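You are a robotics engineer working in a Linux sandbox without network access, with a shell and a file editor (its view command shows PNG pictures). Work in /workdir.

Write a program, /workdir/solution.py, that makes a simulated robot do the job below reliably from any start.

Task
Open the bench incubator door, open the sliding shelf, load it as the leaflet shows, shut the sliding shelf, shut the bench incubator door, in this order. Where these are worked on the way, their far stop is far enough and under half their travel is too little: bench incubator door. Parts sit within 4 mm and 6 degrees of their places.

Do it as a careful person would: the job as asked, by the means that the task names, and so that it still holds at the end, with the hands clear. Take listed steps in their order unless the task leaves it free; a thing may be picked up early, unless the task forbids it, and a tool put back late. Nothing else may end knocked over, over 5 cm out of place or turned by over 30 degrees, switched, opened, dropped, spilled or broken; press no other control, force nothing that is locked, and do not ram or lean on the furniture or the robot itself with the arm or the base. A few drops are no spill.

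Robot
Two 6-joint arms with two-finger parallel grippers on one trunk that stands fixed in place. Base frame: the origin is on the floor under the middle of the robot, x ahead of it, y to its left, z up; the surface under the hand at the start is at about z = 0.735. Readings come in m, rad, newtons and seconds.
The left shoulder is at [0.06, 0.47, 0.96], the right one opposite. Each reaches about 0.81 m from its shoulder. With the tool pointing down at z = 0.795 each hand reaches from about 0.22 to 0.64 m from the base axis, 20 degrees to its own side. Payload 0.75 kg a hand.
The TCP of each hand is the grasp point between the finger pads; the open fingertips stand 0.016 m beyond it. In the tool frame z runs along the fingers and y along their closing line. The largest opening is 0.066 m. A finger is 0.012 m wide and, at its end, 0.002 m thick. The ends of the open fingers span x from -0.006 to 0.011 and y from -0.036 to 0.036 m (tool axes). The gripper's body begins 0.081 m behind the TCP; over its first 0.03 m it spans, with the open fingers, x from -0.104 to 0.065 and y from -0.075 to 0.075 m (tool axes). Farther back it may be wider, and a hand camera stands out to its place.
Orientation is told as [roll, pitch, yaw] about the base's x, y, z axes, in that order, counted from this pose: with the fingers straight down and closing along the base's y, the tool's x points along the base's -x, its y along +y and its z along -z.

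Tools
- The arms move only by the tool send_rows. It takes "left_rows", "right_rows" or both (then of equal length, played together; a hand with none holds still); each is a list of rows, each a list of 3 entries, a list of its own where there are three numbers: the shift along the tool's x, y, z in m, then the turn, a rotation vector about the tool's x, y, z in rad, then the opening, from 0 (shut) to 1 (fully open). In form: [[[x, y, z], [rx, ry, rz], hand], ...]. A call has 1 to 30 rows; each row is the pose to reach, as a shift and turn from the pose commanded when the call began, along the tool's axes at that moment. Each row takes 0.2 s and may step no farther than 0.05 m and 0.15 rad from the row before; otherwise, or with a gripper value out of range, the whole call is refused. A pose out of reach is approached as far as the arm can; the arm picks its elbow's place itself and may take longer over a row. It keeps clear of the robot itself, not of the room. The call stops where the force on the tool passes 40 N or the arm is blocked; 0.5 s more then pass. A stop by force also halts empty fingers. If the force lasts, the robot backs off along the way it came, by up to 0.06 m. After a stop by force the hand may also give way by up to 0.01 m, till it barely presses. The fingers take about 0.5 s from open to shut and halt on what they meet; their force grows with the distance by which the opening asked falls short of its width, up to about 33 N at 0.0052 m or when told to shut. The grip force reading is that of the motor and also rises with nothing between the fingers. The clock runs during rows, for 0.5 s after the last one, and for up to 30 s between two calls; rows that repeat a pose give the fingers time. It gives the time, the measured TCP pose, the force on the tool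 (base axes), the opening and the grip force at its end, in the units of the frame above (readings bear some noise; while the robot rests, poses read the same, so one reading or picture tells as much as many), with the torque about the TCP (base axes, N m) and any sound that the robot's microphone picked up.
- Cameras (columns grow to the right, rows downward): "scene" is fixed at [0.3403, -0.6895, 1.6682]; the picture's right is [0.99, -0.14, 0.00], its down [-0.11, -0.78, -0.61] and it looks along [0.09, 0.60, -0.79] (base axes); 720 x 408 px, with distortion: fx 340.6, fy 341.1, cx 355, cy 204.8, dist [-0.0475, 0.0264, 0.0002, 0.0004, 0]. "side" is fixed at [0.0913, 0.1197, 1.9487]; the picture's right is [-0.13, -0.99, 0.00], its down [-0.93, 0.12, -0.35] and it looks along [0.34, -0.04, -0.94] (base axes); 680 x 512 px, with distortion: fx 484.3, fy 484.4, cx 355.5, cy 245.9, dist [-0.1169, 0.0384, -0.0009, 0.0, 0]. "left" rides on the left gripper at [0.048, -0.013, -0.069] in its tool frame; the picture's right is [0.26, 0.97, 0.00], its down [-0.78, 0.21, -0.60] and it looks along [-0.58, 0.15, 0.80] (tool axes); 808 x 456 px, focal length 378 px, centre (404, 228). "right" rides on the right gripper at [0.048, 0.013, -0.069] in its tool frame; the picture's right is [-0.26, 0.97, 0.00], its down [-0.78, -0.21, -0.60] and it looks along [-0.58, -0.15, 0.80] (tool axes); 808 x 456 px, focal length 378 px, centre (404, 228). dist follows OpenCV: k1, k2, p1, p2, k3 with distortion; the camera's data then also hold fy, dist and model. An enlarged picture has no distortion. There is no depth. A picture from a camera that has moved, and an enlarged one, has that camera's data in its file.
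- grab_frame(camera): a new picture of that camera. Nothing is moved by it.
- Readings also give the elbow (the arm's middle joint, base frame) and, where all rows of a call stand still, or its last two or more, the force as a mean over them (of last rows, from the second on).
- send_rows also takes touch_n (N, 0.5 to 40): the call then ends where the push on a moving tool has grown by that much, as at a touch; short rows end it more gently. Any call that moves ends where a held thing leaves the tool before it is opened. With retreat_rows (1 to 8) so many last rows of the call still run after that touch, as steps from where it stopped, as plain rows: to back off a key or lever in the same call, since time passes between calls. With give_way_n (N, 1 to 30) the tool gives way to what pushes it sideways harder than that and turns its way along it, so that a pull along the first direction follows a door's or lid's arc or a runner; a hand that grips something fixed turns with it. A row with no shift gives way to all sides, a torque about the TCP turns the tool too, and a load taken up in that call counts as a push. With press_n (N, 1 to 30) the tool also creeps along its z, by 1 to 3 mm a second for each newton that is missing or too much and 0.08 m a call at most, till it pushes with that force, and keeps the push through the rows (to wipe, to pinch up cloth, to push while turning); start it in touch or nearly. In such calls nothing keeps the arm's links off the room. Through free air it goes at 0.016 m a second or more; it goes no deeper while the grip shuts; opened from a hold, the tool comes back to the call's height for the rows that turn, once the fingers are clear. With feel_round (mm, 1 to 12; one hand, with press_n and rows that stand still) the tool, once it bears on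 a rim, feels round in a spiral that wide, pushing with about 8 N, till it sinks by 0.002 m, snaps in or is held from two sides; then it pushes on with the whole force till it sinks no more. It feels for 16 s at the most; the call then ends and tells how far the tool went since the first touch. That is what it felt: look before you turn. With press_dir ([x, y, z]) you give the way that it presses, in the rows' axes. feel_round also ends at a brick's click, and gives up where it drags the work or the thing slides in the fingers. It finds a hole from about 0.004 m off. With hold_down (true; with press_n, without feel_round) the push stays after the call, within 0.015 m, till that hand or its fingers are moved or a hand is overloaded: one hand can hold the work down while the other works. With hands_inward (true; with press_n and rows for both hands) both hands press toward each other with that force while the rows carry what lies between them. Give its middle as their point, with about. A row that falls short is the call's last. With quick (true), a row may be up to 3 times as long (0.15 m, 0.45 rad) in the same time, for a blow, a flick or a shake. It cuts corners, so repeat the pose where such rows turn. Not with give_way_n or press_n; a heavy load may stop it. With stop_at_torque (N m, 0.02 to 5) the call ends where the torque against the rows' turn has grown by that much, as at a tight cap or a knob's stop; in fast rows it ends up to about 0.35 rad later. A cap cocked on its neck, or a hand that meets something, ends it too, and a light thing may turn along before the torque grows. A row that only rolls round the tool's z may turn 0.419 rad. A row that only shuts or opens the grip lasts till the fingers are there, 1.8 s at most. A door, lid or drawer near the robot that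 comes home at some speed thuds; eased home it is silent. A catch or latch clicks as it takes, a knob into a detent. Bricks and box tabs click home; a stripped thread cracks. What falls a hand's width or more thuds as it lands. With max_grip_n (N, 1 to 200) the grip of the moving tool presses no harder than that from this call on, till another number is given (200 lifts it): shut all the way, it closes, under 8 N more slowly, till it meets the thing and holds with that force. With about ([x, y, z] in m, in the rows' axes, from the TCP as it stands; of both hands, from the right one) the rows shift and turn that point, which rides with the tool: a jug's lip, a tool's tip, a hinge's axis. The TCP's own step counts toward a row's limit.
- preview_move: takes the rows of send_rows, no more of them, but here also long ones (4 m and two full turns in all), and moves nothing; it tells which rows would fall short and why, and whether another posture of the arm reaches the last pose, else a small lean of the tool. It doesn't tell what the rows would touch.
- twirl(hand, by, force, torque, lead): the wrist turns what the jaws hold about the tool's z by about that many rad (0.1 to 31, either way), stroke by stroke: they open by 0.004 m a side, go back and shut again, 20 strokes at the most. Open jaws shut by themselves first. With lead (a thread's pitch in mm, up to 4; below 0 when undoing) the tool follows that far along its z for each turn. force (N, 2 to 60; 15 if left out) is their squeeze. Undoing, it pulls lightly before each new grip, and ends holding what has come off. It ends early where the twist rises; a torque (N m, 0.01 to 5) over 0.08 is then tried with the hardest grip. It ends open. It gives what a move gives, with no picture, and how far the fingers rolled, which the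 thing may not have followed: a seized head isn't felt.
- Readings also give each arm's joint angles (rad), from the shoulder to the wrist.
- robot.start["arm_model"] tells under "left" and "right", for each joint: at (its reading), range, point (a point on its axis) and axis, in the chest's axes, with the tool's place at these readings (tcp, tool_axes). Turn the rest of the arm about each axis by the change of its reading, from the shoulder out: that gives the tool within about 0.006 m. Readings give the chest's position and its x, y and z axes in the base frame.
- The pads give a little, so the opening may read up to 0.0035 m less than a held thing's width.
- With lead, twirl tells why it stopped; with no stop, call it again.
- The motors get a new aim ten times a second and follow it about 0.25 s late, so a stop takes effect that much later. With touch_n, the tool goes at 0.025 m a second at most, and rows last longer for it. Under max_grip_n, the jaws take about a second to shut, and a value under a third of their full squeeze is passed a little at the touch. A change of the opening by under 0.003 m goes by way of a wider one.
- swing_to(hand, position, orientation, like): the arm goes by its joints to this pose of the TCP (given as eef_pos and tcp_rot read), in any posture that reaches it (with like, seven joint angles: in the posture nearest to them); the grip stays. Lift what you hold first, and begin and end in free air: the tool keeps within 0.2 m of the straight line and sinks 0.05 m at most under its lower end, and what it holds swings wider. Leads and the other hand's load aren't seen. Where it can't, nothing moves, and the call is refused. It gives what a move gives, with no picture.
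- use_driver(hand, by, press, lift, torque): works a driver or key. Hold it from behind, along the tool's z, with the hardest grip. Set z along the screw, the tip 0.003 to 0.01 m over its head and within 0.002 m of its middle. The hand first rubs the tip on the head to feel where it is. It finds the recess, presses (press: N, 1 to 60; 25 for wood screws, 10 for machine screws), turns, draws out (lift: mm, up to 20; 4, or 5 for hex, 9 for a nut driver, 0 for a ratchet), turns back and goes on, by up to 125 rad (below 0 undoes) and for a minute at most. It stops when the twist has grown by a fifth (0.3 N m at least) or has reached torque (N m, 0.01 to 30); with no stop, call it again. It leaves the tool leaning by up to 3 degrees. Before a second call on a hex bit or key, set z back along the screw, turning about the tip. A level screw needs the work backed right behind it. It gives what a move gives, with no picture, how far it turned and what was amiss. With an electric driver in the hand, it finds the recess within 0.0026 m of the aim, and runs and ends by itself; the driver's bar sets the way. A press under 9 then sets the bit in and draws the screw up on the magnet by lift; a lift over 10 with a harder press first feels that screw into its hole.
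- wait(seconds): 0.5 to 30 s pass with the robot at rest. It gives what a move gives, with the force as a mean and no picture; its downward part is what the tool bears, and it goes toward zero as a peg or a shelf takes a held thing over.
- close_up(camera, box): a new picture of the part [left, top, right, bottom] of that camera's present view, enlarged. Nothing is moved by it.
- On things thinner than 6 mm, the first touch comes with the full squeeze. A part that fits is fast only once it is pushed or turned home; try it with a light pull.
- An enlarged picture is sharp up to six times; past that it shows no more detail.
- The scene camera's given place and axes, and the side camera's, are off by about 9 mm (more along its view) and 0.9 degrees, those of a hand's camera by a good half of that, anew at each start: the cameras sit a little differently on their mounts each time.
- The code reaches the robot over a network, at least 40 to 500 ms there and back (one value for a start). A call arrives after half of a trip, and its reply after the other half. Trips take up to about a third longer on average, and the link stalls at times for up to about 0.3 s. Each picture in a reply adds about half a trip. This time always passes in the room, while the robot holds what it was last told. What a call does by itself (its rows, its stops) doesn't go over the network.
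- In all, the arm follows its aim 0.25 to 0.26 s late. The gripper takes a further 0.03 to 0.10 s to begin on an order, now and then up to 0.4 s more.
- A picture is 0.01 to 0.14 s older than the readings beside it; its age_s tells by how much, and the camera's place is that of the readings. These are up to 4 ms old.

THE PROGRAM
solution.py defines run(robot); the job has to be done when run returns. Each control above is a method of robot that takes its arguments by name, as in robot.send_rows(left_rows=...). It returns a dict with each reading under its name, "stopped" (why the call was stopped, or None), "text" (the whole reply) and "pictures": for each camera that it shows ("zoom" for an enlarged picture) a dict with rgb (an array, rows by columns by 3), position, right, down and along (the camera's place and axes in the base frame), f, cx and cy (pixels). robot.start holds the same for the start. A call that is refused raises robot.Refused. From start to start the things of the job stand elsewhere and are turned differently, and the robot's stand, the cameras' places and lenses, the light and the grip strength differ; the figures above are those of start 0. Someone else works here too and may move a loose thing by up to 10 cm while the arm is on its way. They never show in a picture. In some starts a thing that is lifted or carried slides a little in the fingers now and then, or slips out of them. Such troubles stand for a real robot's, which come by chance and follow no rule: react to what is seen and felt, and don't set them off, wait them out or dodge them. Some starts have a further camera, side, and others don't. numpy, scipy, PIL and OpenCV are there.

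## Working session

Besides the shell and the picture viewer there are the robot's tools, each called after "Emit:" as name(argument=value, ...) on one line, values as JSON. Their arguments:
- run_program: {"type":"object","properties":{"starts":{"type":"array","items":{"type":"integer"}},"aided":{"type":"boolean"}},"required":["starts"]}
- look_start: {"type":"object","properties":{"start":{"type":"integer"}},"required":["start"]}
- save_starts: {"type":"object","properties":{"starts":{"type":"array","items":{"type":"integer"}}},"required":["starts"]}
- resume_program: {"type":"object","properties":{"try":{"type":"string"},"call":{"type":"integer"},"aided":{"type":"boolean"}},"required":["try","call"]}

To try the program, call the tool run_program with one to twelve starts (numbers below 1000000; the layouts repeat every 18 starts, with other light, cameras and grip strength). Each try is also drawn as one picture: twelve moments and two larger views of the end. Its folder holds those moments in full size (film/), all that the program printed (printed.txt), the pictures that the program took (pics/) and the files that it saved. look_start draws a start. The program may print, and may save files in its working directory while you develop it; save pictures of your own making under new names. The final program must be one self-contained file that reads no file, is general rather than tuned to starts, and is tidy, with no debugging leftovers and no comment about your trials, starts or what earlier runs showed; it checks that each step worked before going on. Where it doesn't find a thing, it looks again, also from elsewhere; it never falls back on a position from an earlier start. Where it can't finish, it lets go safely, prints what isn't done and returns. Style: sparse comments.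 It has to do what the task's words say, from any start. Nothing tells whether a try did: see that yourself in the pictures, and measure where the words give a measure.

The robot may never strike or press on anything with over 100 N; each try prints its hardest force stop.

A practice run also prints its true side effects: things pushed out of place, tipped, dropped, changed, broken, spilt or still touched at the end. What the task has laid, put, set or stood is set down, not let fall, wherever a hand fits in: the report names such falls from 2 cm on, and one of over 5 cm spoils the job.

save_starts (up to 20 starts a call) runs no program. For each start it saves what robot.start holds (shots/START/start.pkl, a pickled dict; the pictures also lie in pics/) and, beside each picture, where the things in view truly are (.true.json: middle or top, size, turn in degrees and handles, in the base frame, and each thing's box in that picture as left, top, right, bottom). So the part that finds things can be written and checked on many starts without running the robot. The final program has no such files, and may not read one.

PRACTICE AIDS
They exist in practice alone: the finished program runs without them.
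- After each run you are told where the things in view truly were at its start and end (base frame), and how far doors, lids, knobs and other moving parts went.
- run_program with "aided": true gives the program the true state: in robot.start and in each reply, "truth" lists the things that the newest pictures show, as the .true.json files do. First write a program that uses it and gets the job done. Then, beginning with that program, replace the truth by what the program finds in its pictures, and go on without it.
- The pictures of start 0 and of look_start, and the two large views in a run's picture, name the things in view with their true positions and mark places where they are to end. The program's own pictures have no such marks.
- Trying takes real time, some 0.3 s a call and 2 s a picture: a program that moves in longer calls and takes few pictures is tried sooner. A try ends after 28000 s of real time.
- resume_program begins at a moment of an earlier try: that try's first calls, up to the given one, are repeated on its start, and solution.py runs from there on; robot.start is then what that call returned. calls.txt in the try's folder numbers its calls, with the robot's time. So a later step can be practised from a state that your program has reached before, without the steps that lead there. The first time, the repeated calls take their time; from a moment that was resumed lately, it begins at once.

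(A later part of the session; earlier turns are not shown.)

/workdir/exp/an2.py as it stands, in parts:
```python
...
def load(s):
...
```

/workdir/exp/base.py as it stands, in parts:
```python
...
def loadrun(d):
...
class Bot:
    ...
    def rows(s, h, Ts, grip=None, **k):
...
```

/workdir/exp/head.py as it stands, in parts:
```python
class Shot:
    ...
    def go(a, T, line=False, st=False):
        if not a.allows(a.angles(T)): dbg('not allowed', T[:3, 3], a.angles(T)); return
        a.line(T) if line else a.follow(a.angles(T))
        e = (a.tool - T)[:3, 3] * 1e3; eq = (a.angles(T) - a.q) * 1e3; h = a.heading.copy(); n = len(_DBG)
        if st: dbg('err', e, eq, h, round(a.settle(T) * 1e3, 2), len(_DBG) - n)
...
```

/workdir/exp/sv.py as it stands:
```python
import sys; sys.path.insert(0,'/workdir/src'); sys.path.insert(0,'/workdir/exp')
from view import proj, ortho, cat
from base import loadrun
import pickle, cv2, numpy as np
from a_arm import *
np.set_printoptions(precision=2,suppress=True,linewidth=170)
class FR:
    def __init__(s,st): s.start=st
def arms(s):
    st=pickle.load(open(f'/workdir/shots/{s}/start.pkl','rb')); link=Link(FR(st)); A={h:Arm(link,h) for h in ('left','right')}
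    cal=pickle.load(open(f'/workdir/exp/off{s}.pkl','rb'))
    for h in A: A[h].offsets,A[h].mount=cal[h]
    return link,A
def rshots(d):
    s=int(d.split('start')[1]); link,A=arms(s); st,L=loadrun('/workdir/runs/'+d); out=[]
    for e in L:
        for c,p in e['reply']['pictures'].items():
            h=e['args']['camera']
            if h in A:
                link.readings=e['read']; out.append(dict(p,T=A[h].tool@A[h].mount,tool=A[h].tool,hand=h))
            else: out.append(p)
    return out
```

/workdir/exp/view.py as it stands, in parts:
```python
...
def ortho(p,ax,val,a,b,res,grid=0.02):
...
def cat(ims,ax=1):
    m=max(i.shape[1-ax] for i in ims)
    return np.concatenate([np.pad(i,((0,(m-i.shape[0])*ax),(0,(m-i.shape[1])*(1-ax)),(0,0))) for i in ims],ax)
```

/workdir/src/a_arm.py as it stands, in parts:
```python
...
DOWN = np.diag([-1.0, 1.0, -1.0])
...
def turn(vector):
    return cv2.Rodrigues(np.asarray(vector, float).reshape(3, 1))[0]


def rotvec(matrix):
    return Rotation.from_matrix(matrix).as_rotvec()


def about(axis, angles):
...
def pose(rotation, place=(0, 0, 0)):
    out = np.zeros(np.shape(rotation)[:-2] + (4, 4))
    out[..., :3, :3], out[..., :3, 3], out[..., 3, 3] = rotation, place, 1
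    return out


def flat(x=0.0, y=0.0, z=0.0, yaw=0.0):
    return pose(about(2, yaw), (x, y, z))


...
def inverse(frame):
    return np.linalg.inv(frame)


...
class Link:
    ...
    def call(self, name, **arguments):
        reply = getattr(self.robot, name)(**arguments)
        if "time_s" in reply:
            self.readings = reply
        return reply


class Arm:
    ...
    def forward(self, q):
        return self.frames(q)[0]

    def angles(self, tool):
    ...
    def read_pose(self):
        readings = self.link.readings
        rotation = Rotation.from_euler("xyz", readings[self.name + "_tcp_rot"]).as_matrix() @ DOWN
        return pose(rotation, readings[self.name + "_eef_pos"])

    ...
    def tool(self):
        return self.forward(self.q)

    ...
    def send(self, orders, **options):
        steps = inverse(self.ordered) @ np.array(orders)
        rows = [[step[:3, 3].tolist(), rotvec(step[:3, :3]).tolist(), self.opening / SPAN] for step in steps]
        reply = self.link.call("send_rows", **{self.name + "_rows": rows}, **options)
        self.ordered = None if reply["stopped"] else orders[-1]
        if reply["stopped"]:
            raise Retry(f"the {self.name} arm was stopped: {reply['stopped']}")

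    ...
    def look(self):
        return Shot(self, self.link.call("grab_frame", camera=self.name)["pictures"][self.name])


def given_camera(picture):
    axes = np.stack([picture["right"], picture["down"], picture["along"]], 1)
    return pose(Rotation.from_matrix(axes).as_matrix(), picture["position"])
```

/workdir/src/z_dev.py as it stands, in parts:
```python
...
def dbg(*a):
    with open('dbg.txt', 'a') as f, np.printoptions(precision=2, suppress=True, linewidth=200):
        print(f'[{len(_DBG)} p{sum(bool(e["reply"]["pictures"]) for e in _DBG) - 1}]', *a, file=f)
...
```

View /workdir/v/a.png

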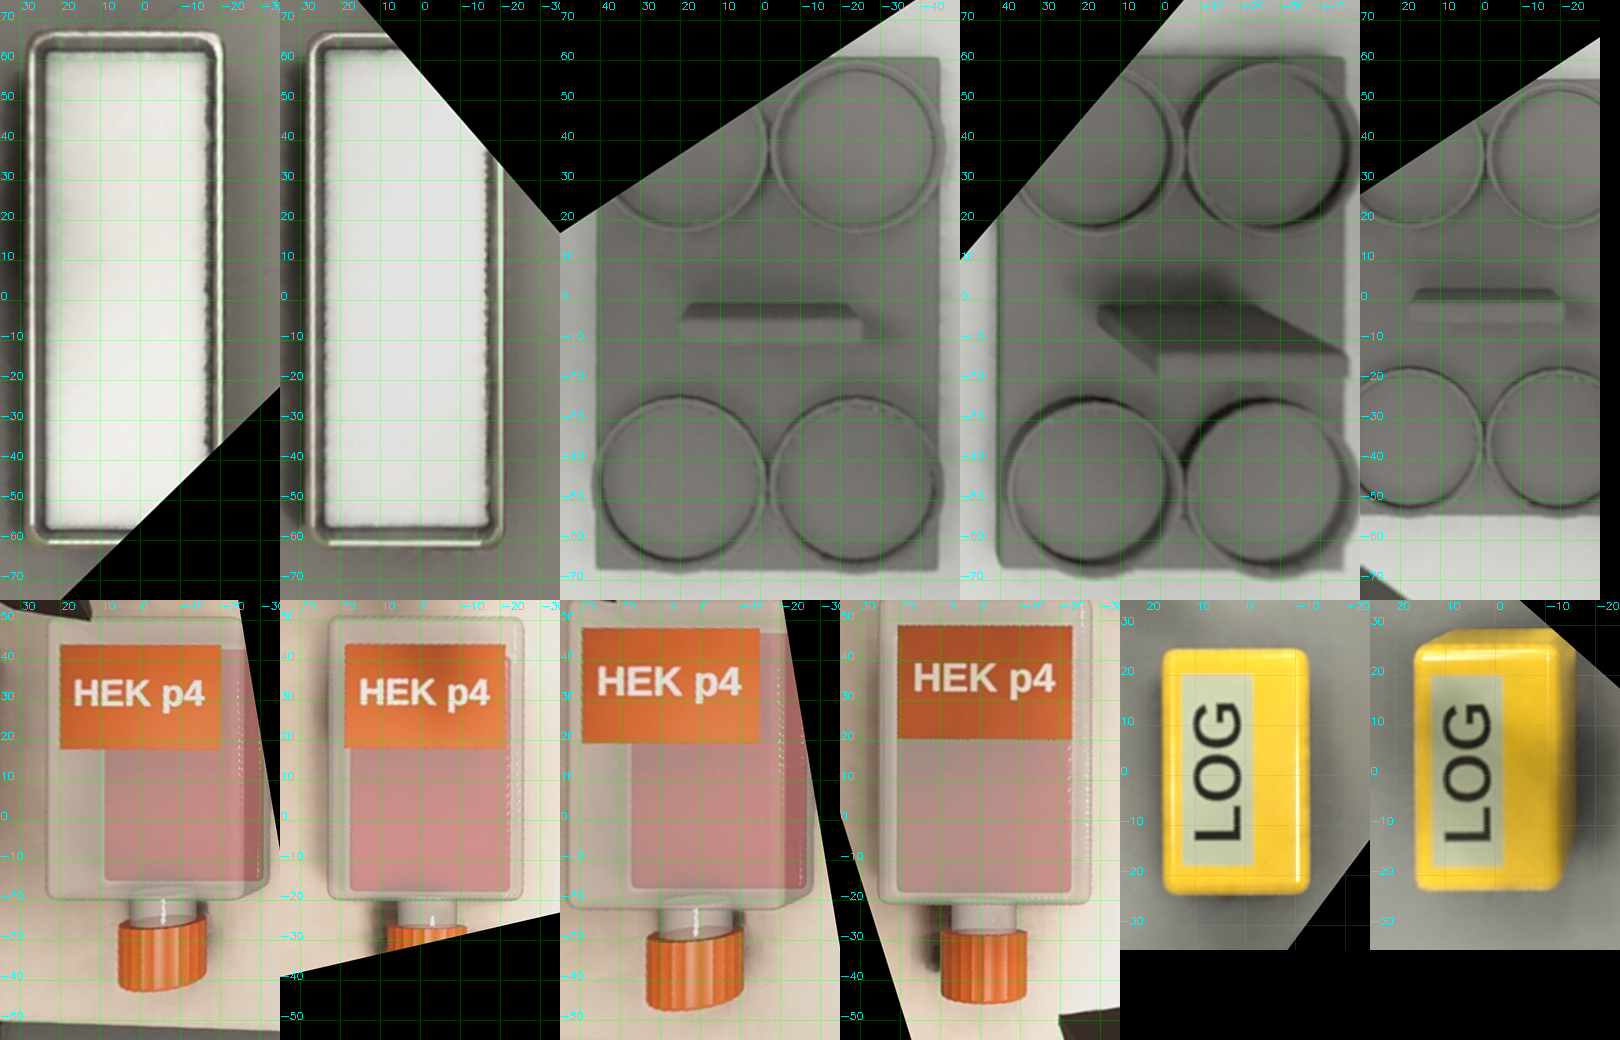

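```bash
cd /workdir
cd exp; python3 - <<'E'
from sv import *
S=pickle.load(open('deck.pkl','rb')); D=flat(0.632-0.2032,0.05,0.823)
DO=flat(0.509,-0.12,0,np.radians(80.1))
def o(k,F,ax,val,a,b,res,gam=.8,g=.01): 
    return ortho(dict(S[k],T=inverse(F)@D@S[k]['T'],rgb=(255*(S[k]['rgb']/255.)**gam).astype(np.uint8)),ax,val,a,b,res,g)
for k in range(len(S)): print(k,S[k]['T'][:3,3]*1e3,(inverse(DO)@D@S[k]['T'])[:3,3]*1e3)
row1=[o(4,D,1,.016,(-.07,.06),(.08,-.01),.00025),o(5,DO,0,.006,(0.2,0.0),(.96,.78),.0004),o(1,DO,0,.006,(0.2,0.0),(.96,.78),.0004)]
row2=[o(k,DO,2,.943,(.14,-.02),(.04,-.04),.0003) for k in (1,6,8)]
row3=[o(k,D,0,.517-.4288,(.05,-.18),(.17,.09),.00045) for k in (0,2,8)]
cv2.imwrite('../v/a.png',cat([cat(row1),cat(row2),cat(row3)],0))
E
```

```text
0 [-70.99  63.68 291.82] [ 204.2   189.12 1114.82]
1 [-41.39  96.03 319.26] [ 241.16  165.51 1142.26]
2 [-58.78 159.7  220.64] [ 300.89  193.59 1043.64]
3 [-52.54  51.34 246.37] [ 195.22  168.82 1069.37]
4 [ 29.74 149.03 231.41] [ 305.61  104.56 1054.41]
5 [-26.9  149.74 202.93] [ 296.56  160.48 1025.93]
6 [-101.57 -143.71  225.65] [  -5.36  183.59 1048.65]
7 [ -34.79 -194.01  225.07] [ -43.43  109.14 1048.07]
8 [-104.57  -98.84  230.55] [  38.33  194.26 1053.55]
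9 [-103.9  -100.41  247.02] [  36.91  193.32 1070.02]
```

View /workdir/v/a.png

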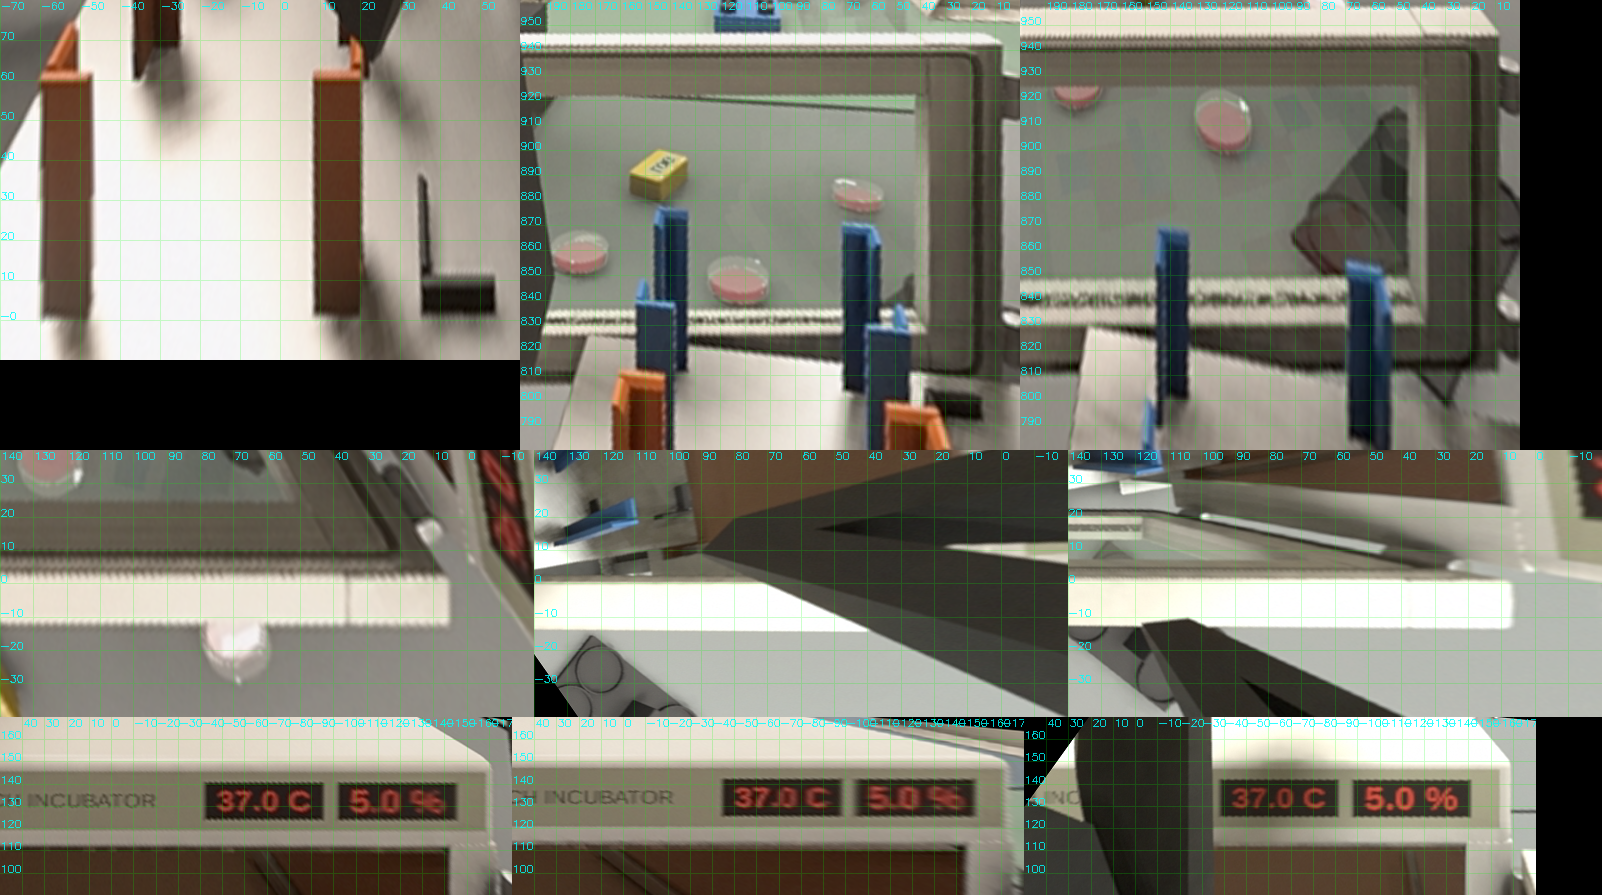

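```bash
cd /workdir
cd exp; python3 - <<'E'
from sv import *
link,A=arms(4); st,L=pickle.load(open('../runs/006_start4/log.pkl','rb'))
from scipy.spatial.transform import Rotation as Rot
cmd={}; rows=[]
for i,e in enumerate(L):
    if e['name']=='swing_to':
        h=e['args']['hand']; cmd[h]=pose(Rot.from_euler('xyz',e['args']['orientation']).as_matrix()@DOWN,e['args']['position']); n=0
    elif e['name']=='send_rows':
        h='left' if 'left_rows' in e['args'] else 'right'; r=e['args'][h+'_rows']; cmd[h]=cmd[h]@pose(turn(r[-1][1]),r[-1][0]); n=len(r)
    else: continue
    a=A[h]; link.readings=e['read']; q=a.angles(a.read_pose()); qc=a.angles(cmd[h]); j=np.array(e['read'][h+'_joint angles'])[[0,1,3,4,5,6]]*[-a.side,1,1,-a.side,1,-a.side]
    rows.append((i,h,n,qc,q,j,e['read']['time_s']))
np.set_printoptions(precision=1,suppress=True,linewidth=200,formatter={'float':lambda x:'%5.1f'%x})
for a,b in zip(rows,rows[1:]):
    if a[1]==b[1] and (10<b[0]<32 or 60<b[0]<85):
        print(b[0],b[1][0],'%2d'%b[2],'play',(b[4]-b[3])*1e3, *(('dcmd',(b[3]-a[3])*1e3,'dq',(b[4]-a[4])*1e3) if b[2]==1 else ()))
for h in A:
    d=np.array([r[4]-r[5] for r in rows if r[1]==h])*1e3; print(d.mean(0),d.std(0))
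E
```

```text
11 l  1 play [-12.1 -18.4  -5.0   1.2   0.1 -19.9] dcmd [  2.5   6.0   6.0   0.9  -5.4   6.0] dq [ -0.4  -1.8   7.5   5.4 -10.1   3.2]
12 l  1 play [-15.3 -19.3  -4.6   5.6  -1.1 -13.2] dcmd [  3.0  -0.0   1.7  -4.5   4.3   0.0] dq [ -0.2  -0.8   2.1  -0.1   3.0   6.7]
13 l  1 play [-18.1 -17.1  -0.5   4.1   0.5   5.9] dcmd [  3.2  -0.0  -7.5  -4.5   1.7 -19.0] dq [  0.4   2.2  -3.4  -6.0   3.3   0.1]
14 l  1 play [-19.0 -17.3  -6.5   0.3  -1.0   7.9] dcmd [  0.4  -0.0   7.1   4.4  -1.3  -2.4] dq [ -0.5  -0.2   1.1   0.6  -2.8  -0.3]
16 l 12 play [  1.0  44.5   0.6   2.6   4.3  -5.1]
17 l  1 play [  0.2  45.7  12.3   0.5   8.3   6.5] dcmd [  1.1  -1.2 -17.9  -3.8  -5.3 -21.1] dq [  0.3   0.1  -6.3  -6.0  -1.2  -9.5]
18 l  1 play [  1.6  46.3  11.2   3.0   8.5  -4.9] dcmd [ -1.3  -1.2  -1.0   1.7  -4.0  15.1] dq [  0.1  -0.6  -2.0   4.3  -3.8   3.7]
20 l 24 play [ -1.1   5.3  12.2   1.4  -1.7   6.6]
21 l  1 play [  3.4  48.4  13.9   2.3  -1.9  -0.2] dcmd [-17.3 -55.0  -1.1  -0.7   8.0  -0.2] dq [-12.7 -11.8   0.6   0.2   7.8  -7.0]
22 l  1 play [  3.6  42.1  15.3   3.6  -5.5  -0.7] dcmd [ -1.9  -1.8  -1.7  -0.9   2.4  11.5] dq [ -1.8  -8.1  -0.3   0.3  -1.2  11.1]
23 l  1 play [  3.3   1.5  17.2   1.9  -6.3   4.9] dcmd [ -0.1  50.8  -1.4  -1.3   3.6  -5.5] dq [ -0.3  10.2   0.5  -2.9   2.7   0.1]
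24 l  1 play [ -0.9  48.1  15.2   3.1  -1.5   0.4] dcmd [  3.3 -44.8  -1.9   0.3   0.8  -4.3] dq [ -0.9   1.7  -3.9   1.6   5.7  -8.9]
25 l  1 play [ -3.0  43.3   6.1   2.1   2.3  -2.3] dcmd [  9.9  -5.7  18.0   0.1  -8.8   5.6] dq [  7.9 -10.5   8.9  -0.9  -5.1   2.9]
27 l 13 play [ -3.2  43.5  -5.6  -0.2   3.1  -5.6]
28 l  1 play [ -0.0  36.8  -0.8  -1.4   0.3  -1.0] dcmd [ -3.4  -6.0   6.0   1.9  -0.8   3.3] dq [ -0.3 -12.7  10.9   0.7  -3.6   8.0]
30 l 18 play [  3.3  32.4   1.2  -6.2   0.9  10.1]
31 l  1 play [  4.0  -4.8  15.7  -4.1  -0.4   0.4] dcmd [ -1.1  37.3 -14.5   2.9  -0.6  -6.0] dq [ -0.4   0.1   0.0   4.9  -2.0 -15.7]
62 r 16 play [  5.3  37.5  -6.5  -8.2   5.8  14.8]
63 r  1 play [  1.2  38.8  -6.7 -13.6   3.7  19.5] dcmd [  7.8  -5.8   6.0   3.0  -6.0  -6.0] dq [  3.7  -4.5   5.8  -2.3  -8.1  -1.4]
64 r  1 play [  5.9  36.2  -5.6  -6.9   3.2  12.2] dcmd [ -6.7  -1.3   1.9   5.3   0.2  -6.0] dq [ -2.0  -3.9   2.9  12.0  -0.4 -13.3]
65 r  1 play [  3.7   3.3   9.8   7.1   0.2  -7.5] dcmd [ -0.6  37.7 -14.8 -15.7   1.7  22.1] dq [ -2.8   4.8   0.6  -1.6  -1.2   2.4]
66 r  1 play [ -2.1  37.8   6.5  -1.5   1.2  -0.0] dcmd [  4.7 -35.1  -1.7  -5.0   1.6   0.8] dq [ -1.1  -0.6  -4.9 -13.6   2.7   8.3]
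67 r  1 play [ -3.6  32.2  -1.5  -5.5   2.7   9.1] dcmd [  3.3  -1.6  15.4  14.7  -3.1 -19.7] dq [  1.9  -7.1   7.4  10.6  -1.7 -10.5]
69 r 19 play [ -3.6   4.4  20.9   0.2  -9.4  -3.5]
70 r  1 play [ -3.4   3.4  18.4  -4.5  -6.6  -4.1] dcmd [  0.0   4.1  -6.0   6.7   6.0   2.0] dq [  0.2   3.1  -8.5   1.9   8.9   1.4]
72 r 16 play [ -0.1  40.8  -5.9  -4.3  11.7   7.7]
73 r  1 play [  3.3  38.1  -2.8  -3.3   4.4  -2.6] dcmd [ -7.2  -2.7   6.0   4.8  -6.0  13.3] dq [ -3.8  -5.4   9.2   5.8 -13.3   3.0]
74 r  1 play [  1.5   1.2  10.4  -5.6   2.3  11.5] dcmd [  2.0  40.8 -23.2  -0.0  15.2 -11.8] dq [  0.2   4.0 -10.0  -2.4  13.1   2.3]
75 r  1 play [  0.5  40.5  -5.8  -3.2   9.6   3.6] dcmd [  0.8 -38.1  20.5   1.9 -11.0  -3.9] dq [ -0.2   1.1   4.4   4.4  -3.7 -11.8]
76 r  1 play [ -0.7  40.5  -1.7  -0.8   4.7  -0.6] dcmd [  1.0  -2.4   3.0  -1.1  -5.2  14.1] dq [ -0.2  -2.4   7.1   1.2 -10.1   9.9]
77 r  1 play [ -1.3  39.5  13.8   2.7  -1.3   2.4] dcmd [  0.6  -0.0 -17.5  -3.4  10.2  -8.1] dq [  0.0  -1.1  -2.1   0.1   4.2  -5.1]
79 r 24 play [  2.7   2.9  18.0  -0.8  -6.3   2.6]
80 r  1 play [ -0.9   2.6  20.5   1.2 -10.4   2.5] dcmd [  3.0   0.5  -4.0  -5.9   5.0  -0.2] dq [ -0.6   0.3  -1.5  -3.8   1.0  -0.3]
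81 r  1 play [ -1.6   3.3  19.4  -1.0 -10.9   4.7] dcmd [  1.6   0.3  -2.5   0.1   4.0   0.4] dq [  0.9   1.0  -3.6  -2.1   3.6   2.6]
82 r  1 play [ -1.3  35.5  -1.1  -3.3  -4.3   3.1] dcmd [  0.3 -32.1  21.9   1.9   0.5  -2.8] dq [  0.5   0.1   1.4  -0.4   7.0  -4.4]
83 r  1 play [  0.0  45.0   8.2  -5.1   4.3  -1.6] dcmd [ -1.3 -11.9  -5.8   2.5 -15.5   5.6] dq [  0.0  -2.4   3.6   0.7  -6.9   0.9]
84 r  1 play [  0.7   3.1  18.1   0.2  -4.3  -3.6] dcmd [ -1.2  43.3 -15.0   1.8   3.7   1.0] dq [ -0.5   1.4  -5.2   7.2  -4.9  -1.0]
[ -0.1  -0.4   0.4   0.4  -0.2  -1.1] [  0.7   0.9   1.2   0.7   1.3   0.9]
[  0.3  -1.0   0.5  -0.1  -0.2   1.0] [  0.8   0.9   1.2   1.2   1.2   1.5]
```

```bash
cd /workdir; cat > exp/e7.py <<'E'
    a = R
    go(a, flat(0.35, -0.2, 1.0) @ pose(DOWN))
    q0 = a.angles(a.ordered)
    def rep(tag, qs):
        a.send([a.forward(q) for q in qs])
        m = inverse(a.ordered) @ a.read_pose()
        dbg(tag, np.round((a.angles(a.read_pose()) - qs[-1]) * 1e3, 1), np.round(m[:3, 3] * 1e3, 1), np.round(rotvec(m[:3, :3]) * 1e3, 1))
    for k in range(6): rep('zero1', [q0])
    for k in range(4): rep('zero4', [q0] * 4)
    for k in range(3): link.call('wait', seconds=1); dbg('wait', np.round((a.angles(a.read_pose()) - q0) * 1e3, 1))
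    d = np.array([1, 1, -1, 1, 1, 1]) * 1e-3
    q0 = q0 + 50 * d; rep('pre', [q0 - 20 * d, q0])
    for k in range(10): q0 = q0 + 2 * d; rep('inc1', [q0])
    for k in range(10): q0 = q0 + 2 * d; rep('inc3', [q0] * 3)
E
cat src/a_arm.py exp/head.py exp/e7.py src/z_dev.py > solution.py
```

```text
(no output)
```

Emit:
run_program(starts=[4], aided=true)

```text
start 4: the program ran to its end; ended at 47 s after 36 calls; force stops 0; side effects: none; picture: runs/011_start4/film.png
truly, at the start (base frame, m): bench incubator door middle [0.498, 0.061, 0.871], turned to 0.0 degrees (shut 0.0, open 150.0); sliding shelf middle [0.628, 0.047, 0.824], slid to 0.0 (shut 0.0, open 0.235); orange-capped flask middle [0.328, 0.451, 0.772], turned -90.0 degrees; blue-capped flask middle [0.324, 0.371, 0.772], turned -94.0 degrees; orange-capped flask middle [0.324, 0.285, 0.772], turned -88.0 degrees; blue-capped flask middle [0.452, 0.455, 0.772], turned -92.0 degrees; blue-capped flask middle [0.45, 0.372, 0.772], turned 99.0 degrees; orange-capped flask middle [0.449, 0.295, 0.772], turned -93.0 degrees; dish carrier middle [0.505, -0.228, 0.752], turned 42.0 degrees; small culture dish middle [0.352, -0.025, 0.741], turned -68.0 degrees; small culture dish middle [0.411, -0.348, 0.741], turned -27.0 degrees; small culture dish middle [0.288, -0.282, 0.741], turned -40.0 degrees; small culture dish middle [0.486, -0.395, 0.741], turned 15.0 degrees; wick pan middle [0.383, 0.086, 0.747], turned -58.0 degrees; temperature logger middle [0.329, -0.396, 0.745], turned -68.0 degrees
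truly, at the end (base frame, m): bench incubator door middle [0.498, 0.061, 0.871], turned to 0.0 degrees (shut 0.0, open 150.0); sliding shelf middle [0.628, 0.047, 0.824], slid to 0.0 (shut 0.0, open 0.235); orange-capped flask middle [0.328, 0.451, 0.772], turned -90.0 degrees; blue-capped flask middle [0.324, 0.371, 0.772], turned -94.0 degrees; orange-capped flask middle [0.324, 0.285, 0.772], turned -88.0 degrees; blue-capped flask middle [0.452, 0.455, 0.772], turned -92.0 degrees; blue-capped flask middle [0.45, 0.372, 0.772], turned 99.0 degrees; orange-capped flask middle [0.449, 0.295, 0.772], turned -93.0 degrees; dish carrier middle [0.505, -0.228, 0.752], turned 42.0 degrees; small culture dish middle [0.352, -0.025, 0.741], turned -68.0 degrees; small culture dish middle [0.411, -0.348, 0.741], turned -27.0 degrees; small culture dish middle [0.288, -0.282, 0.741], turned -40.0 degrees; small culture dish middle [0.486, -0.395, 0.741], turned 15.0 degrees; wick pan middle [0.383, 0.086, 0.747], turned -58.0 degrees; temperature logger middle [0.329, -0.396, 0.745], turned -68.0 degrees
truly, parts that move: bench incubator door turns from 0 (shut) to 150 (open) degrees: 0 at the start, 0 to 0 on the way, 0 at the end; sliding shelf slides from 0 (shut) to 235 (open) mm: 0 at the start, 0 to 0 on the way, 0 at the end
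```

```bash
cd /workdir; cat runs/011_start4/dbg.txt | cut -c1-200 | sed 's/  */ /g'
```

```text
[3 p-1] zero1 [ 6.1 34.6 -2.1 1.6 7. 2.5] [ 1.7 2.5 13. ] [25.3 30.2 -4.2]
[4 p-1] zero1 [ 5.8 34.1 -1.5 1.6 6.8 2.1] [ 1.7 2.3 13. ] [25.3 30.2 -4.2]
[5 p-1] zero1 [ 5.8 33.7 -0.9 1.6 6.6 2.1] [ 1.8 2.2 13. ] [25.3 30.2 -4.2]
[6 p-1] zero1 [ 5.6 33.5 -0.6 1.6 6.6 1.9] [ 1.8 2.1 13. ] [25.3 30.2 -4.2]
[7 p-1] zero1 [ 5.4 32.7 0.1 1.6 6.6 1.7] [ 1.9 1.9 12.9] [25.3 30.2 -4.2]
[8 p-1] zero1 [ 5.9 31.6 1.7 0.3 4.8 4.5] [ 1.9 1.8 12.9] [25.3 28.2 -2.1]
[9 p-1] zero4 [ 5.7 31.3 1.7 0.3 5.1 4.3] [ 1.9 1.7 12.8] [25.3 28.2 -2.1]
[10 p-1] zero4 [ 5.5 31. 1.7 0.3 5.3 4.1] [ 1.9 1.6 12.7] [25.3 28.2 -2.1]
[11 p-1] zero4 [ 5.3 30.7 1.8 0.3 5.5 3.9] [ 1.9 1.5 12.6] [25.3 28.2 -2.1]
[12 p-1] zero4 [ 5.1 30.4 1.8 0.3 5.8 3.7] [ 1.9 1.4 12.5] [25.3 28.2 -2.1]
[13 p-1] wait [ 4.8 29.9 1.9 0.3 6.3 3.3]
[14 p-1] wait [ 4.5 27.7 4.4 0.4 3.1 3.1]
[15 p-1] wait [ 4.3 27.5 4.4 0.4 3.3 2.9]
[16 p-1] pre [ 1.5 3.1 13.5 -4.5 -5.2 4.3] [ 1.1 -1.7 5.3] [11.4 4.8 2.7]
[17 p-1] inc1 [ 0.2 4.2 13.1 -5.1 -6.4 1.8] [ 0.3 -1.9 5.6] [11.3 3.9 1.5]
[18 p-1] inc1 [-1.2 8. 8.2 -3.5 1.8 -0. ] [ 0.3 -2.2 5.6] [15.2 10.1 1.3]
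[19 p-1] inc1 [ 0.4 7.2 7.9 -5.3 0.8 1.6] [ 0.4 -1.9 5.2] [15.1 7.3 1.1]
[20 p-1] inc1 [ 1.1 5.6 9.9 -7.2 -1.7 1.2] [ 0.3 -2. 5.2] [15. 4.5 -0.1]
[21 p-1] inc1 [-0.6 3.6 11.2 0.8 -3.1 -0.5] [ 1. -1.4 4.7] [7.8 8.7 0.7]
[22 p-1] inc1 [-2.8 0.9 14.2 0.2 -6.8 -1.8] [ 0.4 -2.2 4.5] [5.6 5.8 1.5]
[23 p-1] inc1 [-1.3 1.4 15.8 -3.1 -9.6 -2.3] [ 0.2 -2.1 5.2] [ 7.6 3. -0.6]
[24 p-1] inc1 [-3. 3.2 13.1 -2.2 -5.1 -4.3] [-0.1 -2.5 5.1] [ 9.4 6.2 -0.8]
[25 p-1] inc1 [-3.1 2.5 12.7 -2.7 -6.1 -6.5] [-0.4 -2.5 4.7] [ 8.3 4.3 -3. ]
[26 p-1] inc1 [ 0.3 0.9 13.8 -4.5 -7.8 -3.1] [ 0.3 -1.8 4.5] [ 8.1 1.5 -3.2]
[27 p-1] inc3 [-1. -0. 14.6 -2.8 -6.2 -4.8] [ 0.6 -2.3 4.3] [ 7.9 3.7 -3.4]
[28 p-1] inc3 [-1.6 -1.4 16.4 -4.7 -8.7 -5.5] [ 0.1 -2.7 4.3] [ 7.7 0.9 -3.5]
[29 p-1] inc3 [-3.1 -1. 18.5 -2.4 -7.3 1.5] [ 0.4 -3.4 5. ] [8.9 5.1 5.3]
[30 p-1] inc3 [-1.7 -1.2 16.2 -4.3 -7.1 3. ] [ 0.3 -2.9 4.3] [8.6 2.3 5.1]
[31 p-1] inc3 [-3.6 1. 13.8 -1.8 -3.4 0.6] [ 0.1 -3.1 4.4] [9.3 6.5 4.9]
[32 p-1] inc3 [-1.6 0.4 16. -4.3 -6.3 0.6] [ 0.2 -2.9 4.9] [10.2 3.6 2.8]
[33 p-1] inc3 [-2.9 3. 12.3 -2.5 -1.1 -1. ] [ 0.1 -3. 4.8] [11.9 7.8 2.6]
[34 p-1] inc3 [-2.5 1.5 12.6 -4.4 -2. -0.6] [-0. -3.1 4.3] [11.7 5. 2.4]
[35 p-1] inc3 [-2.5 2.2 12.1 -4.7 -2.9 -0.8] [-0.4 -2.9 4.4] [11.4 4.2 2.3]
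[36 p-1] inc3 [-4.1 6. 6.5 -3.6 3.8 -2.5] [-0.8 -3. 4.2] [14. 8.4 2.1]
[36 p-1] cpu 0.598008376
```

```bash
cd /workdir/exp; python3 - <<'E'
from sv import *
link,A=arms(4); st,L=pickle.load(open('../runs/011_start4/log.pkl','rb'))
from scipy.spatial.transform import Rotation as Rot
a=A['right']; h='right'
np.set_printoptions(linewidth=200,formatter={'float':lambda x:'%6.1f'%x})
for i,e in enumerate(L):
    if e['name']=='swing_to': cmd=pose(Rot.from_euler('xyz',e['args']['orientation']).as_matrix()@DOWN,e['args']['position'])
    elif e['name']=='send_rows': r=e['args'][h+'_rows']; cmd=cmd@pose(turn(r[-1][1]),r[-1][0])
    r=e['read']; j=np.array(r[h+'_joint angles'])[[0,1,3,4,5,6]]
    if i>13: print(i,Rot.from_matrix(cmd[:3,:3]@DOWN).as_euler('xyz')*1e3,np.array(r['right_tcp_rot'])*1e3,(j-a.angles(cmd))*1e3,(r['right_eef_pos']-cmd[:3,3])*1e3)
print(L[20]['reply']['text'])
E
```

```text
14 [   0.3  -35.2   19.2] [ -23.0   -9.0   21.0] [   3.3   29.1    2.8    0.7    4.7    2.1] [  -1.5    1.0  -12.1]
15 [   1.5   35.2   12.8] [ -10.0   40.0   10.0] [   0.3    4.1   12.8   -3.3   -5.3    2.1] [  -1.2   -1.7   -5.2]
16 [   1.4   38.1   12.6] [ -10.0   42.0   11.0] [   0.3    5.1   12.8   -5.3   -5.3    2.1] [  -0.5   -1.9   -5.5]
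17 [   1.3   40.9   12.3] [ -14.0   51.0   11.0] [  -1.7    9.1    7.8   -2.3    1.7    0.1] [  -0.5   -2.2   -5.5]
18 [   1.1   43.7   12.1] [ -14.0   51.0   11.0] [   0.3    7.1    9.8   -4.3   -0.3    0.1] [  -0.6   -1.9   -5.2]
19 [   1.0   46.5   11.9] [ -14.0   51.0   12.0] [   1.3    5.1    9.8   -6.3   -2.3    1.1] [  -0.5   -2.0   -5.2]
20 [   0.9   49.4   11.8] [  -7.0   58.0   11.0] [  -0.7    4.1   11.8    0.7   -4.3   -0.9] [  -1.2   -1.4   -4.7]
21 [   0.7   52.2   11.6] [  -5.0   58.0   10.0] [  -2.7    2.1   13.8   -0.3   -6.3   -2.9] [  -0.6   -2.2   -4.5]
22 [   0.5   55.0   11.4] [  -7.0   58.0   12.0] [  -0.7    2.1   15.8   -2.3   -8.3   -4.9] [  -0.4   -2.1   -5.2]
23 [   0.3   57.8   11.2] [  -9.0   64.0   12.0] [  -2.7    4.1   10.8   -0.3   -3.3   -6.9] [  -0.1   -2.5   -5.1]
24 [   0.1   60.6   11.0] [  -8.0   65.0   14.0] [  -3.7    3.1   10.8   -2.3   -5.3   -6.9] [   0.1   -2.5   -4.7]
25 [  -0.1   63.5   10.8] [  -8.0   65.0   14.0] [   0.3    1.1   12.8   -4.3   -6.3   -3.9] [  -0.6   -1.8   -4.4]
26 [  -0.3   66.3   10.7] [  -8.0   70.0   14.0] [  -0.7    1.1   13.8   -3.3   -6.3   -5.9] [  -0.8   -2.3   -4.3]
27 [  -0.5   69.1   10.5] [  -8.0   70.0   14.0] [  -2.7    1.1   15.8   -5.3   -8.3   -7.9] [  -0.3   -2.7   -4.3]
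28 [  -0.7   71.9   10.3] [ -10.0   77.0    5.0] [  -2.7    1.1   15.8   -1.3   -5.3   -0.9] [  -0.8   -3.4   -5.0]
29 [  -1.0   74.7   10.1] [ -10.0   77.0    5.0] [  -2.7    0.1   15.8   -3.3   -7.3    1.1] [  -0.6   -2.9   -4.3]
30 [  -1.3   77.6   10.0] [ -11.0   84.0    5.0] [  -2.7    2.1   14.8   -2.3   -3.3   -0.9] [  -0.4   -3.1   -4.4]
31 [  -1.5   80.4    9.8] [ -12.0   84.0    7.0] [  -1.7    1.1   14.8   -4.3   -5.3    0.1] [  -0.6   -2.9   -4.8]
32 [  -1.8   83.2    9.7] [ -14.0   91.0    7.0] [  -3.7    5.1    9.8   -1.3    0.7   -1.9] [  -0.5   -3.0   -4.8]
33 [  -2.1   86.0    9.5] [ -14.0   91.0    7.0] [  -3.7    3.1   11.8   -3.3   -1.3   -1.9] [  -0.3   -3.1   -4.3]
34 [  -2.4   88.8    9.3] [ -14.0   93.0    7.0] [  -2.7    2.1   11.8   -5.3   -3.3   -0.9] [  -0.0   -3.0   -4.4]
35 [  -2.8   91.7    9.2] [ -17.0  100.0    7.0] [  -4.7    6.1    6.8   -3.3    3.7   -2.9] [   0.4   -3.1   -4.2]
time_s: 27.9
left_eef_pos: [0.3302, 0.1274, 1.0301]
left_tcp_rot: [0.009, 0.009, 0.0]
left_wrist_force: [0.0, 0.5, 0.6]
left_ft_torque: [-0.04, -0.07, 0.01]
left_opening: 0.066
left_gripper_force: 0.0
left_joint angles: [0.902, 0.276, 0.0, 1.306, 0.003, 1.574, 0.901]
left_elbow: [0.1442, 0.3594, 1.2336]
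right_eef_pos: [0.3269, -0.1761, 1.0028]
right_tcp_rot: [-0.007, 0.058, 0.011]
right_wrist_force: [-6.4, -5.8, -1.4]
right_ft_torque: [0.0, -0.15, -0.02]
right_opening: 0.0662
right_gripper_force: 0.1
right_joint angles: [0.815, 0.169, 0.0, 1.548, 0.037, 1.47, 0.799]
right_elbow: [0.1347, -0.3898, 1.2456]
right joints allow a turn about the tool's z of: [2.269, -3.84]
chest position: [0.0001, 0.0, 0.9599]
chest axes: [[1.0, 0.0, 0.0], [0.0, 1.0, 0.0], [0.0, 0.0, 1.0]]
head pan, tilt: [0.091, 0.953]
```

```bash
cd /workdir; cat > exp/e7.py <<'E'
    a = L
    go(a, flat(0.35, 0.33, 1.0) @ pose(DOWN))
    q0 = a.angles(a.ordered)
    d = np.array([1, 1, -1, 1, 1, 1]) * 1e-3
    q0 = q0 + 50 * d; a.send([a.forward(q0)])
    for k in range(10): q0 = q0 + 2 * d; a.send([a.forward(q0)]); a.look()
    for k in range(10): a.send([a.ordered @ pose(about(1, 0.002))]); a.look()
    for k in range(8): a.send([flat(z=-0.001) @ a.ordered]); a.look()
E
cat src/a_arm.py exp/head.py exp/e7.py src/z_dev.py > solution.py
```

```text
(no output)
```

Emit:
run_program(starts=[4], aided=true)

```text
start 4: the program ran to its end; ended at 46 s after 59 calls; force stops 0; side effects: none; picture: runs/012_start4/film.png
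truly, at the start (base frame, m): bench incubator door middle [0.498, 0.061, 0.871], turned to 0.0 degrees (shut 0.0, open 150.0); sliding shelf middle [0.628, 0.047, 0.824], slid to 0.0 (shut 0.0, open 0.235); orange-capped flask middle [0.328, 0.451, 0.772], turned -90.0 degrees; blue-capped flask middle [0.324, 0.371, 0.772], turned -94.0 degrees; orange-capped flask middle [0.324, 0.285, 0.772], turned -88.0 degrees; blue-capped flask middle [0.452, 0.455, 0.772], turned -92.0 degrees; blue-capped flask middle [0.45, 0.372, 0.772], turned 99.0 degrees; orange-capped flask middle [0.449, 0.295, 0.772], turned -93.0 degrees; dish carrier middle [0.505, -0.228, 0.752], turned 42.0 degrees; small culture dish middle [0.352, -0.025, 0.741], turned -68.0 degrees; small culture dish middle [0.411, -0.348, 0.741], turned -27.0 degrees; small culture dish middle [0.288, -0.282, 0.741], turned -40.0 degrees; small culture dish middle [0.486, -0.395, 0.741], turned 15.0 degrees; wick pan middle [0.383, 0.086, 0.747], turned -58.0 degrees; temperature logger middle [0.329, -0.396, 0.745], turned -68.0 degrees
truly, at the end (base frame, m): bench incubator door middle [0.498, 0.061, 0.871], turned to 0.0 degrees (shut 0.0, open 150.0); sliding shelf middle [0.628, 0.047, 0.824], slid to 0.0 (shut 0.0, open 0.235); orange-capped flask middle [0.328, 0.451, 0.772], turned -90.0 degrees; blue-capped flask middle [0.324, 0.371, 0.772], turned -94.0 degrees; orange-capped flask middle [0.324, 0.285, 0.772], turned -88.0 degrees; blue-capped flask middle [0.452, 0.455, 0.772], turned -92.0 degrees; blue-capped flask middle [0.45, 0.372, 0.772], turned 99.0 degrees; orange-capped flask middle [0.449, 0.295, 0.772], turned -93.0 degrees; dish carrier middle [0.505, -0.228, 0.752],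 turned 42.0 degrees; small culture dish middle [0.352, -0.025, 0.741], turned -68.0 degrees; small culture dish middle [0.411, -0.348, 0.741], turned -27.0 degrees; small culture dish middle [0.288, -0.282, 0.741], turned -40.0 degrees; small culture dish middle [0.486, -0.395, 0.741], turned 15.0 degrees; wick pan middle [0.383, 0.086, 0.747], turned -58.0 degrees; temperature logger middle [0.329, -0.396, 0.745], turned -68.0 degrees; leaflet middle [0.663, 0.462, 0.868], turned -76.0 degrees
truly, parts that move: bench incubator door turns from 0 (shut) to 150 (open) degrees: 0 at the start, 0 to 0 on the way, 0 at the end; sliding shelf slides from 0 (shut) to 235 (open) mm: 0 at the start, 0 to 0 on the way, 0 at the end
```

```bash
cd /workdir/exp; python3 - <<'E'
from sv import *
from scipy.spatial.transform import Rotation as Rot
link,A=arms(4); st,L=loadrun('../runs/012_start4'); a=A['left']; h='left'
np.set_printoptions(linewidth=200,formatter={'float':lambda x:'%5.1f'%x})
ref=None
for i,e in enumerate(L):
    if e['name']=='swing_to': cmd=pose(Rot.from_euler('xyz',e['args']['orientation']).as_matrix()@DOWN,e['args']['position'])
    elif e['name']=='send_rows': r=e['args'][h+'_rows']; cmd=cmd@pose(turn(r[-1][1]),r[-1][0])
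    else:
        p=e['reply']['pictures'][h]; g=cv2.cvtColor(p['rgb'],cv2.COLOR_RGB2GRAY); link.readings=e['read']; C=given_camera(p); T=a.read_pose()
        if ref is None:
            H=inverse(T)@C; pts=cv2.goodFeaturesToTrack(g,150,0.02,10,mask=cv2.erode((cv2.blur(g,(15,15))>70).astype(np.uint8),np.ones((31,31)))); ref=(g,C,T,cmd); cur=pts; last=g
            W=a.tool@a.mount; ray=np.c_[(pts[:,0]+.5-[404,228])/377.8,np.ones(len(pts))]; dz=(ray@W[:3,:3].T)[:,2]; X=ray*np.minimum((0.78-W[2,3])/np.minimum(dz,-.01),0.38)[:,None]
        cur,ok,_=cv2.calcOpticalFlowPyrLK(last,g,cur,None); last=g
        _,rv,tv,inl=cv2.solvePnPRansac(X,cur[:,0]+.5,np.array([[377.8,0,404],[0,377.8,228],[0,0,1]]),None,reprojectionError=1.0)
        Rm=a.mount[:3,:3]
        print('cmd',rotvec((inverse(ref[3])@cmd)[:3,:3])*1e3,'read',rotvec((inverse(ref[2])@T)[:3,:3])*1e3,'given',H[:3,:3]@rotvec((inverse(ref[1])@C)[:3,:3])*1e3,'seen',-Rm@rv[:,0]*1e3,'pos',(T-cmd)[:3,3]*1e3,(C@inverse(H)-cmd)[:3,3]*1e3)
print(p['position'],p['right'])
E
```

```text
cmd [  0.0   0.0  -0.0] read [  0.0  -0.0  -0.0] given [ -0.0   0.0   0.0] seen [  0.0  -0.0   0.0] pos [ -4.1  -1.5  -4.2] [ -4.1  -1.5  -4.2]
cmd [ -2.6   1.2   0.3] read [ -2.1   1.9   2.1] given [ -2.5   1.1   0.6] seen [ -2.6   1.0   0.6] pos [ -3.2  -0.8  -3.9] [ -2.8  -0.8  -4.3]
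cmd [ -5.1   2.3   0.6] read [ -2.1   1.9   2.1] given [ -2.6   0.7   0.8] seen [ -2.7   0.8   0.2] pos [ -2.8  -0.7  -3.8] [ -2.8  -0.9  -3.9]
cmd [ -7.6   3.5   0.9] read [-13.1  10.9   2.6] given [-12.8   9.7   1.4] seen [-13.6   9.4   1.0] pos [ -3.4  -0.1  -3.4] [ -3.4  -0.3  -3.5]
cmd [-10.2   4.7   1.2] read [-13.0  11.0   0.6] given [-12.8   9.3   0.7] seen [-12.7   9.1   0.3] pos [ -3.4  -0.2  -3.2] [ -3.3  -0.3  -3.2]
cmd [-12.7   5.9   1.5] read [-15.0  12.9   1.7] given [-13.3  11.6   0.5] seen [-13.4   9.1   1.0] pos [ -3.4   0.3  -3.8] [ -3.2   0.0  -3.9]
cmd [-15.3   7.1   1.7] read [-16.0  11.0   0.6] given [-15.7  10.4   0.2] seen [-15.8   7.6   0.4] pos [ -3.2   0.2  -3.4] [ -3.2  -0.3  -3.9]
cmd [-17.8   8.3   2.0] read [-16.0  11.0   0.6] given [-15.9  10.2   0.4] seen [-15.7   9.3  -0.3] pos [ -3.1   0.0  -3.3] [ -3.1  -0.1  -3.8]
cmd [-20.3   9.5   2.3] read [-25.0  11.0   0.6] given [-25.2   9.4   0.4] seen [-25.2   7.0  -0.1] pos [ -2.8   1.3  -3.6] [ -2.8   1.0  -3.9]
cmd [-22.8  10.7   2.5] read [-26.0  11.0   0.6] given [-26.0  10.4   0.5] seen [-25.2   9.8  -0.1] pos [ -3.1   0.3  -3.9] [ -3.0  -0.1  -4.1]
cmd [-22.8  12.7   2.5] read [-26.0  11.0   0.6] given [-26.1  10.6  -0.1] seen [-25.8   9.8  -0.3] pos [ -2.7   0.3  -3.8] [ -2.7  -0.3  -3.9]
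cmd [-22.8  14.7   2.5] read [-30.0  20.0   1.2] given [-29.2  18.4   0.5] seen [-29.3  17.1   0.5] pos [ -2.4   0.4  -4.3] [ -2.3   0.1  -4.6]
cmd [-22.8  16.7   2.5] read [-30.0  20.0   1.2] given [-29.0  17.9   0.2] seen [-29.1  15.2   0.5] pos [ -2.1   0.4  -4.1] [ -2.0   0.1  -4.4]
cmd [-22.9  18.7   2.5] read [-30.0  20.0   1.2] given [-28.9  17.6   0.1] seen [-29.1  15.1   0.1] pos [ -2.1   0.4  -3.8] [ -1.8   0.1  -4.3]
cmd [-22.9  20.7   2.4] read [-30.0  20.0   1.2] given [-29.2  17.7  -0.1] seen [-28.9  13.7   0.4] pos [ -2.0   0.4  -3.8] [ -1.6   0.2  -4.1]
cmd [-22.9  22.7   2.4] read [-25.0  23.0   1.3] given [-24.3  21.5   0.5] seen [-24.2  17.0   1.1] pos [ -2.2   0.6  -3.8] [ -2.1   0.3  -4.2]
cmd [-22.9  24.7   2.4] read [-25.0  23.0   1.3] given [-24.2  21.8   0.5] seen [-23.8  18.4   0.9] pos [ -2.0   0.9  -3.7] [ -1.8   0.7  -4.1]
cmd [-22.9  26.7   2.4] read [-28.0  31.9   1.9] given [-27.8  30.6   0.6] seen [-29.2  27.3  -0.0] pos [ -2.4   1.2  -4.7] [ -2.5   1.0  -5.0]
cmd [-22.9  28.7   2.3] read [-28.0  31.9   1.9] given [-27.7  30.2   0.6] seen [-27.3  26.5   1.1] pos [ -2.2   1.1  -4.5] [ -2.2   0.9  -4.8]
cmd [-22.9  30.7   2.3] read [-28.0  31.9   1.9] given [-27.6  30.1   0.6] seen [-29.1  25.5   0.2] pos [ -2.0   1.0  -4.3] [ -2.1   0.8  -4.7]
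cmd [-22.9  30.7   2.3] read [-28.0  31.9   1.9] given [-27.7  30.3   0.7] seen [-29.1  25.7   0.2] pos [ -2.0   1.0  -3.3] [ -2.0   0.8  -3.7]
cmd [-22.9  30.7   2.3] read [-28.0  31.9   1.9] given [-27.7  30.3   0.8] seen [-28.7  25.8   0.2] pos [ -2.0   0.9  -2.3] [ -2.0   0.6  -2.7]
cmd [-22.9  30.7   2.3] read [-28.0  31.9   1.9] given [-28.1  31.4   0.5] seen [-29.1  26.4   0.2] pos [ -1.6   1.1  -1.6] [ -1.8   0.5  -1.8]
cmd [-22.9  30.7   2.3] read [-28.0  31.9   1.9] given [-27.7  30.4   0.6] seen [-28.9  24.8   0.5] pos [ -1.4   0.9  -0.7] [ -1.6   0.4  -0.9]
cmd [-22.9  30.7   2.3] read [-26.0  29.0   1.7] given [-26.2  27.1   1.1] seen [-28.2  22.8   0.7] pos [ -0.8   0.5  -0.2] [ -1.0   0.1  -0.5]
cmd [-22.9  30.7   2.3] read [-25.0  25.0   1.4] given [-25.2  24.3   1.2] seen [-26.3  19.6   0.9] pos [ -0.1   0.2   0.3] [ -0.0   0.0  -0.3]
cmd [-22.9  30.7   2.3] read [-27.0  26.0   1.5] given [-25.5  25.2   1.3] seen [-27.2  21.1   0.7] pos [ -0.3   0.2   0.9] [ -0.2   0.1   0.4]
cmd [-22.9  30.7   2.3] read [-25.0  25.0   1.4] given [-25.1  24.2   1.4] seen [-25.9  22.4   1.8] pos [ -0.2   0.2   0.2] [ -0.1  -0.1  -0.2]
[  0.3   0.3   1.1] [ -0.3   1.0   0.1]
```

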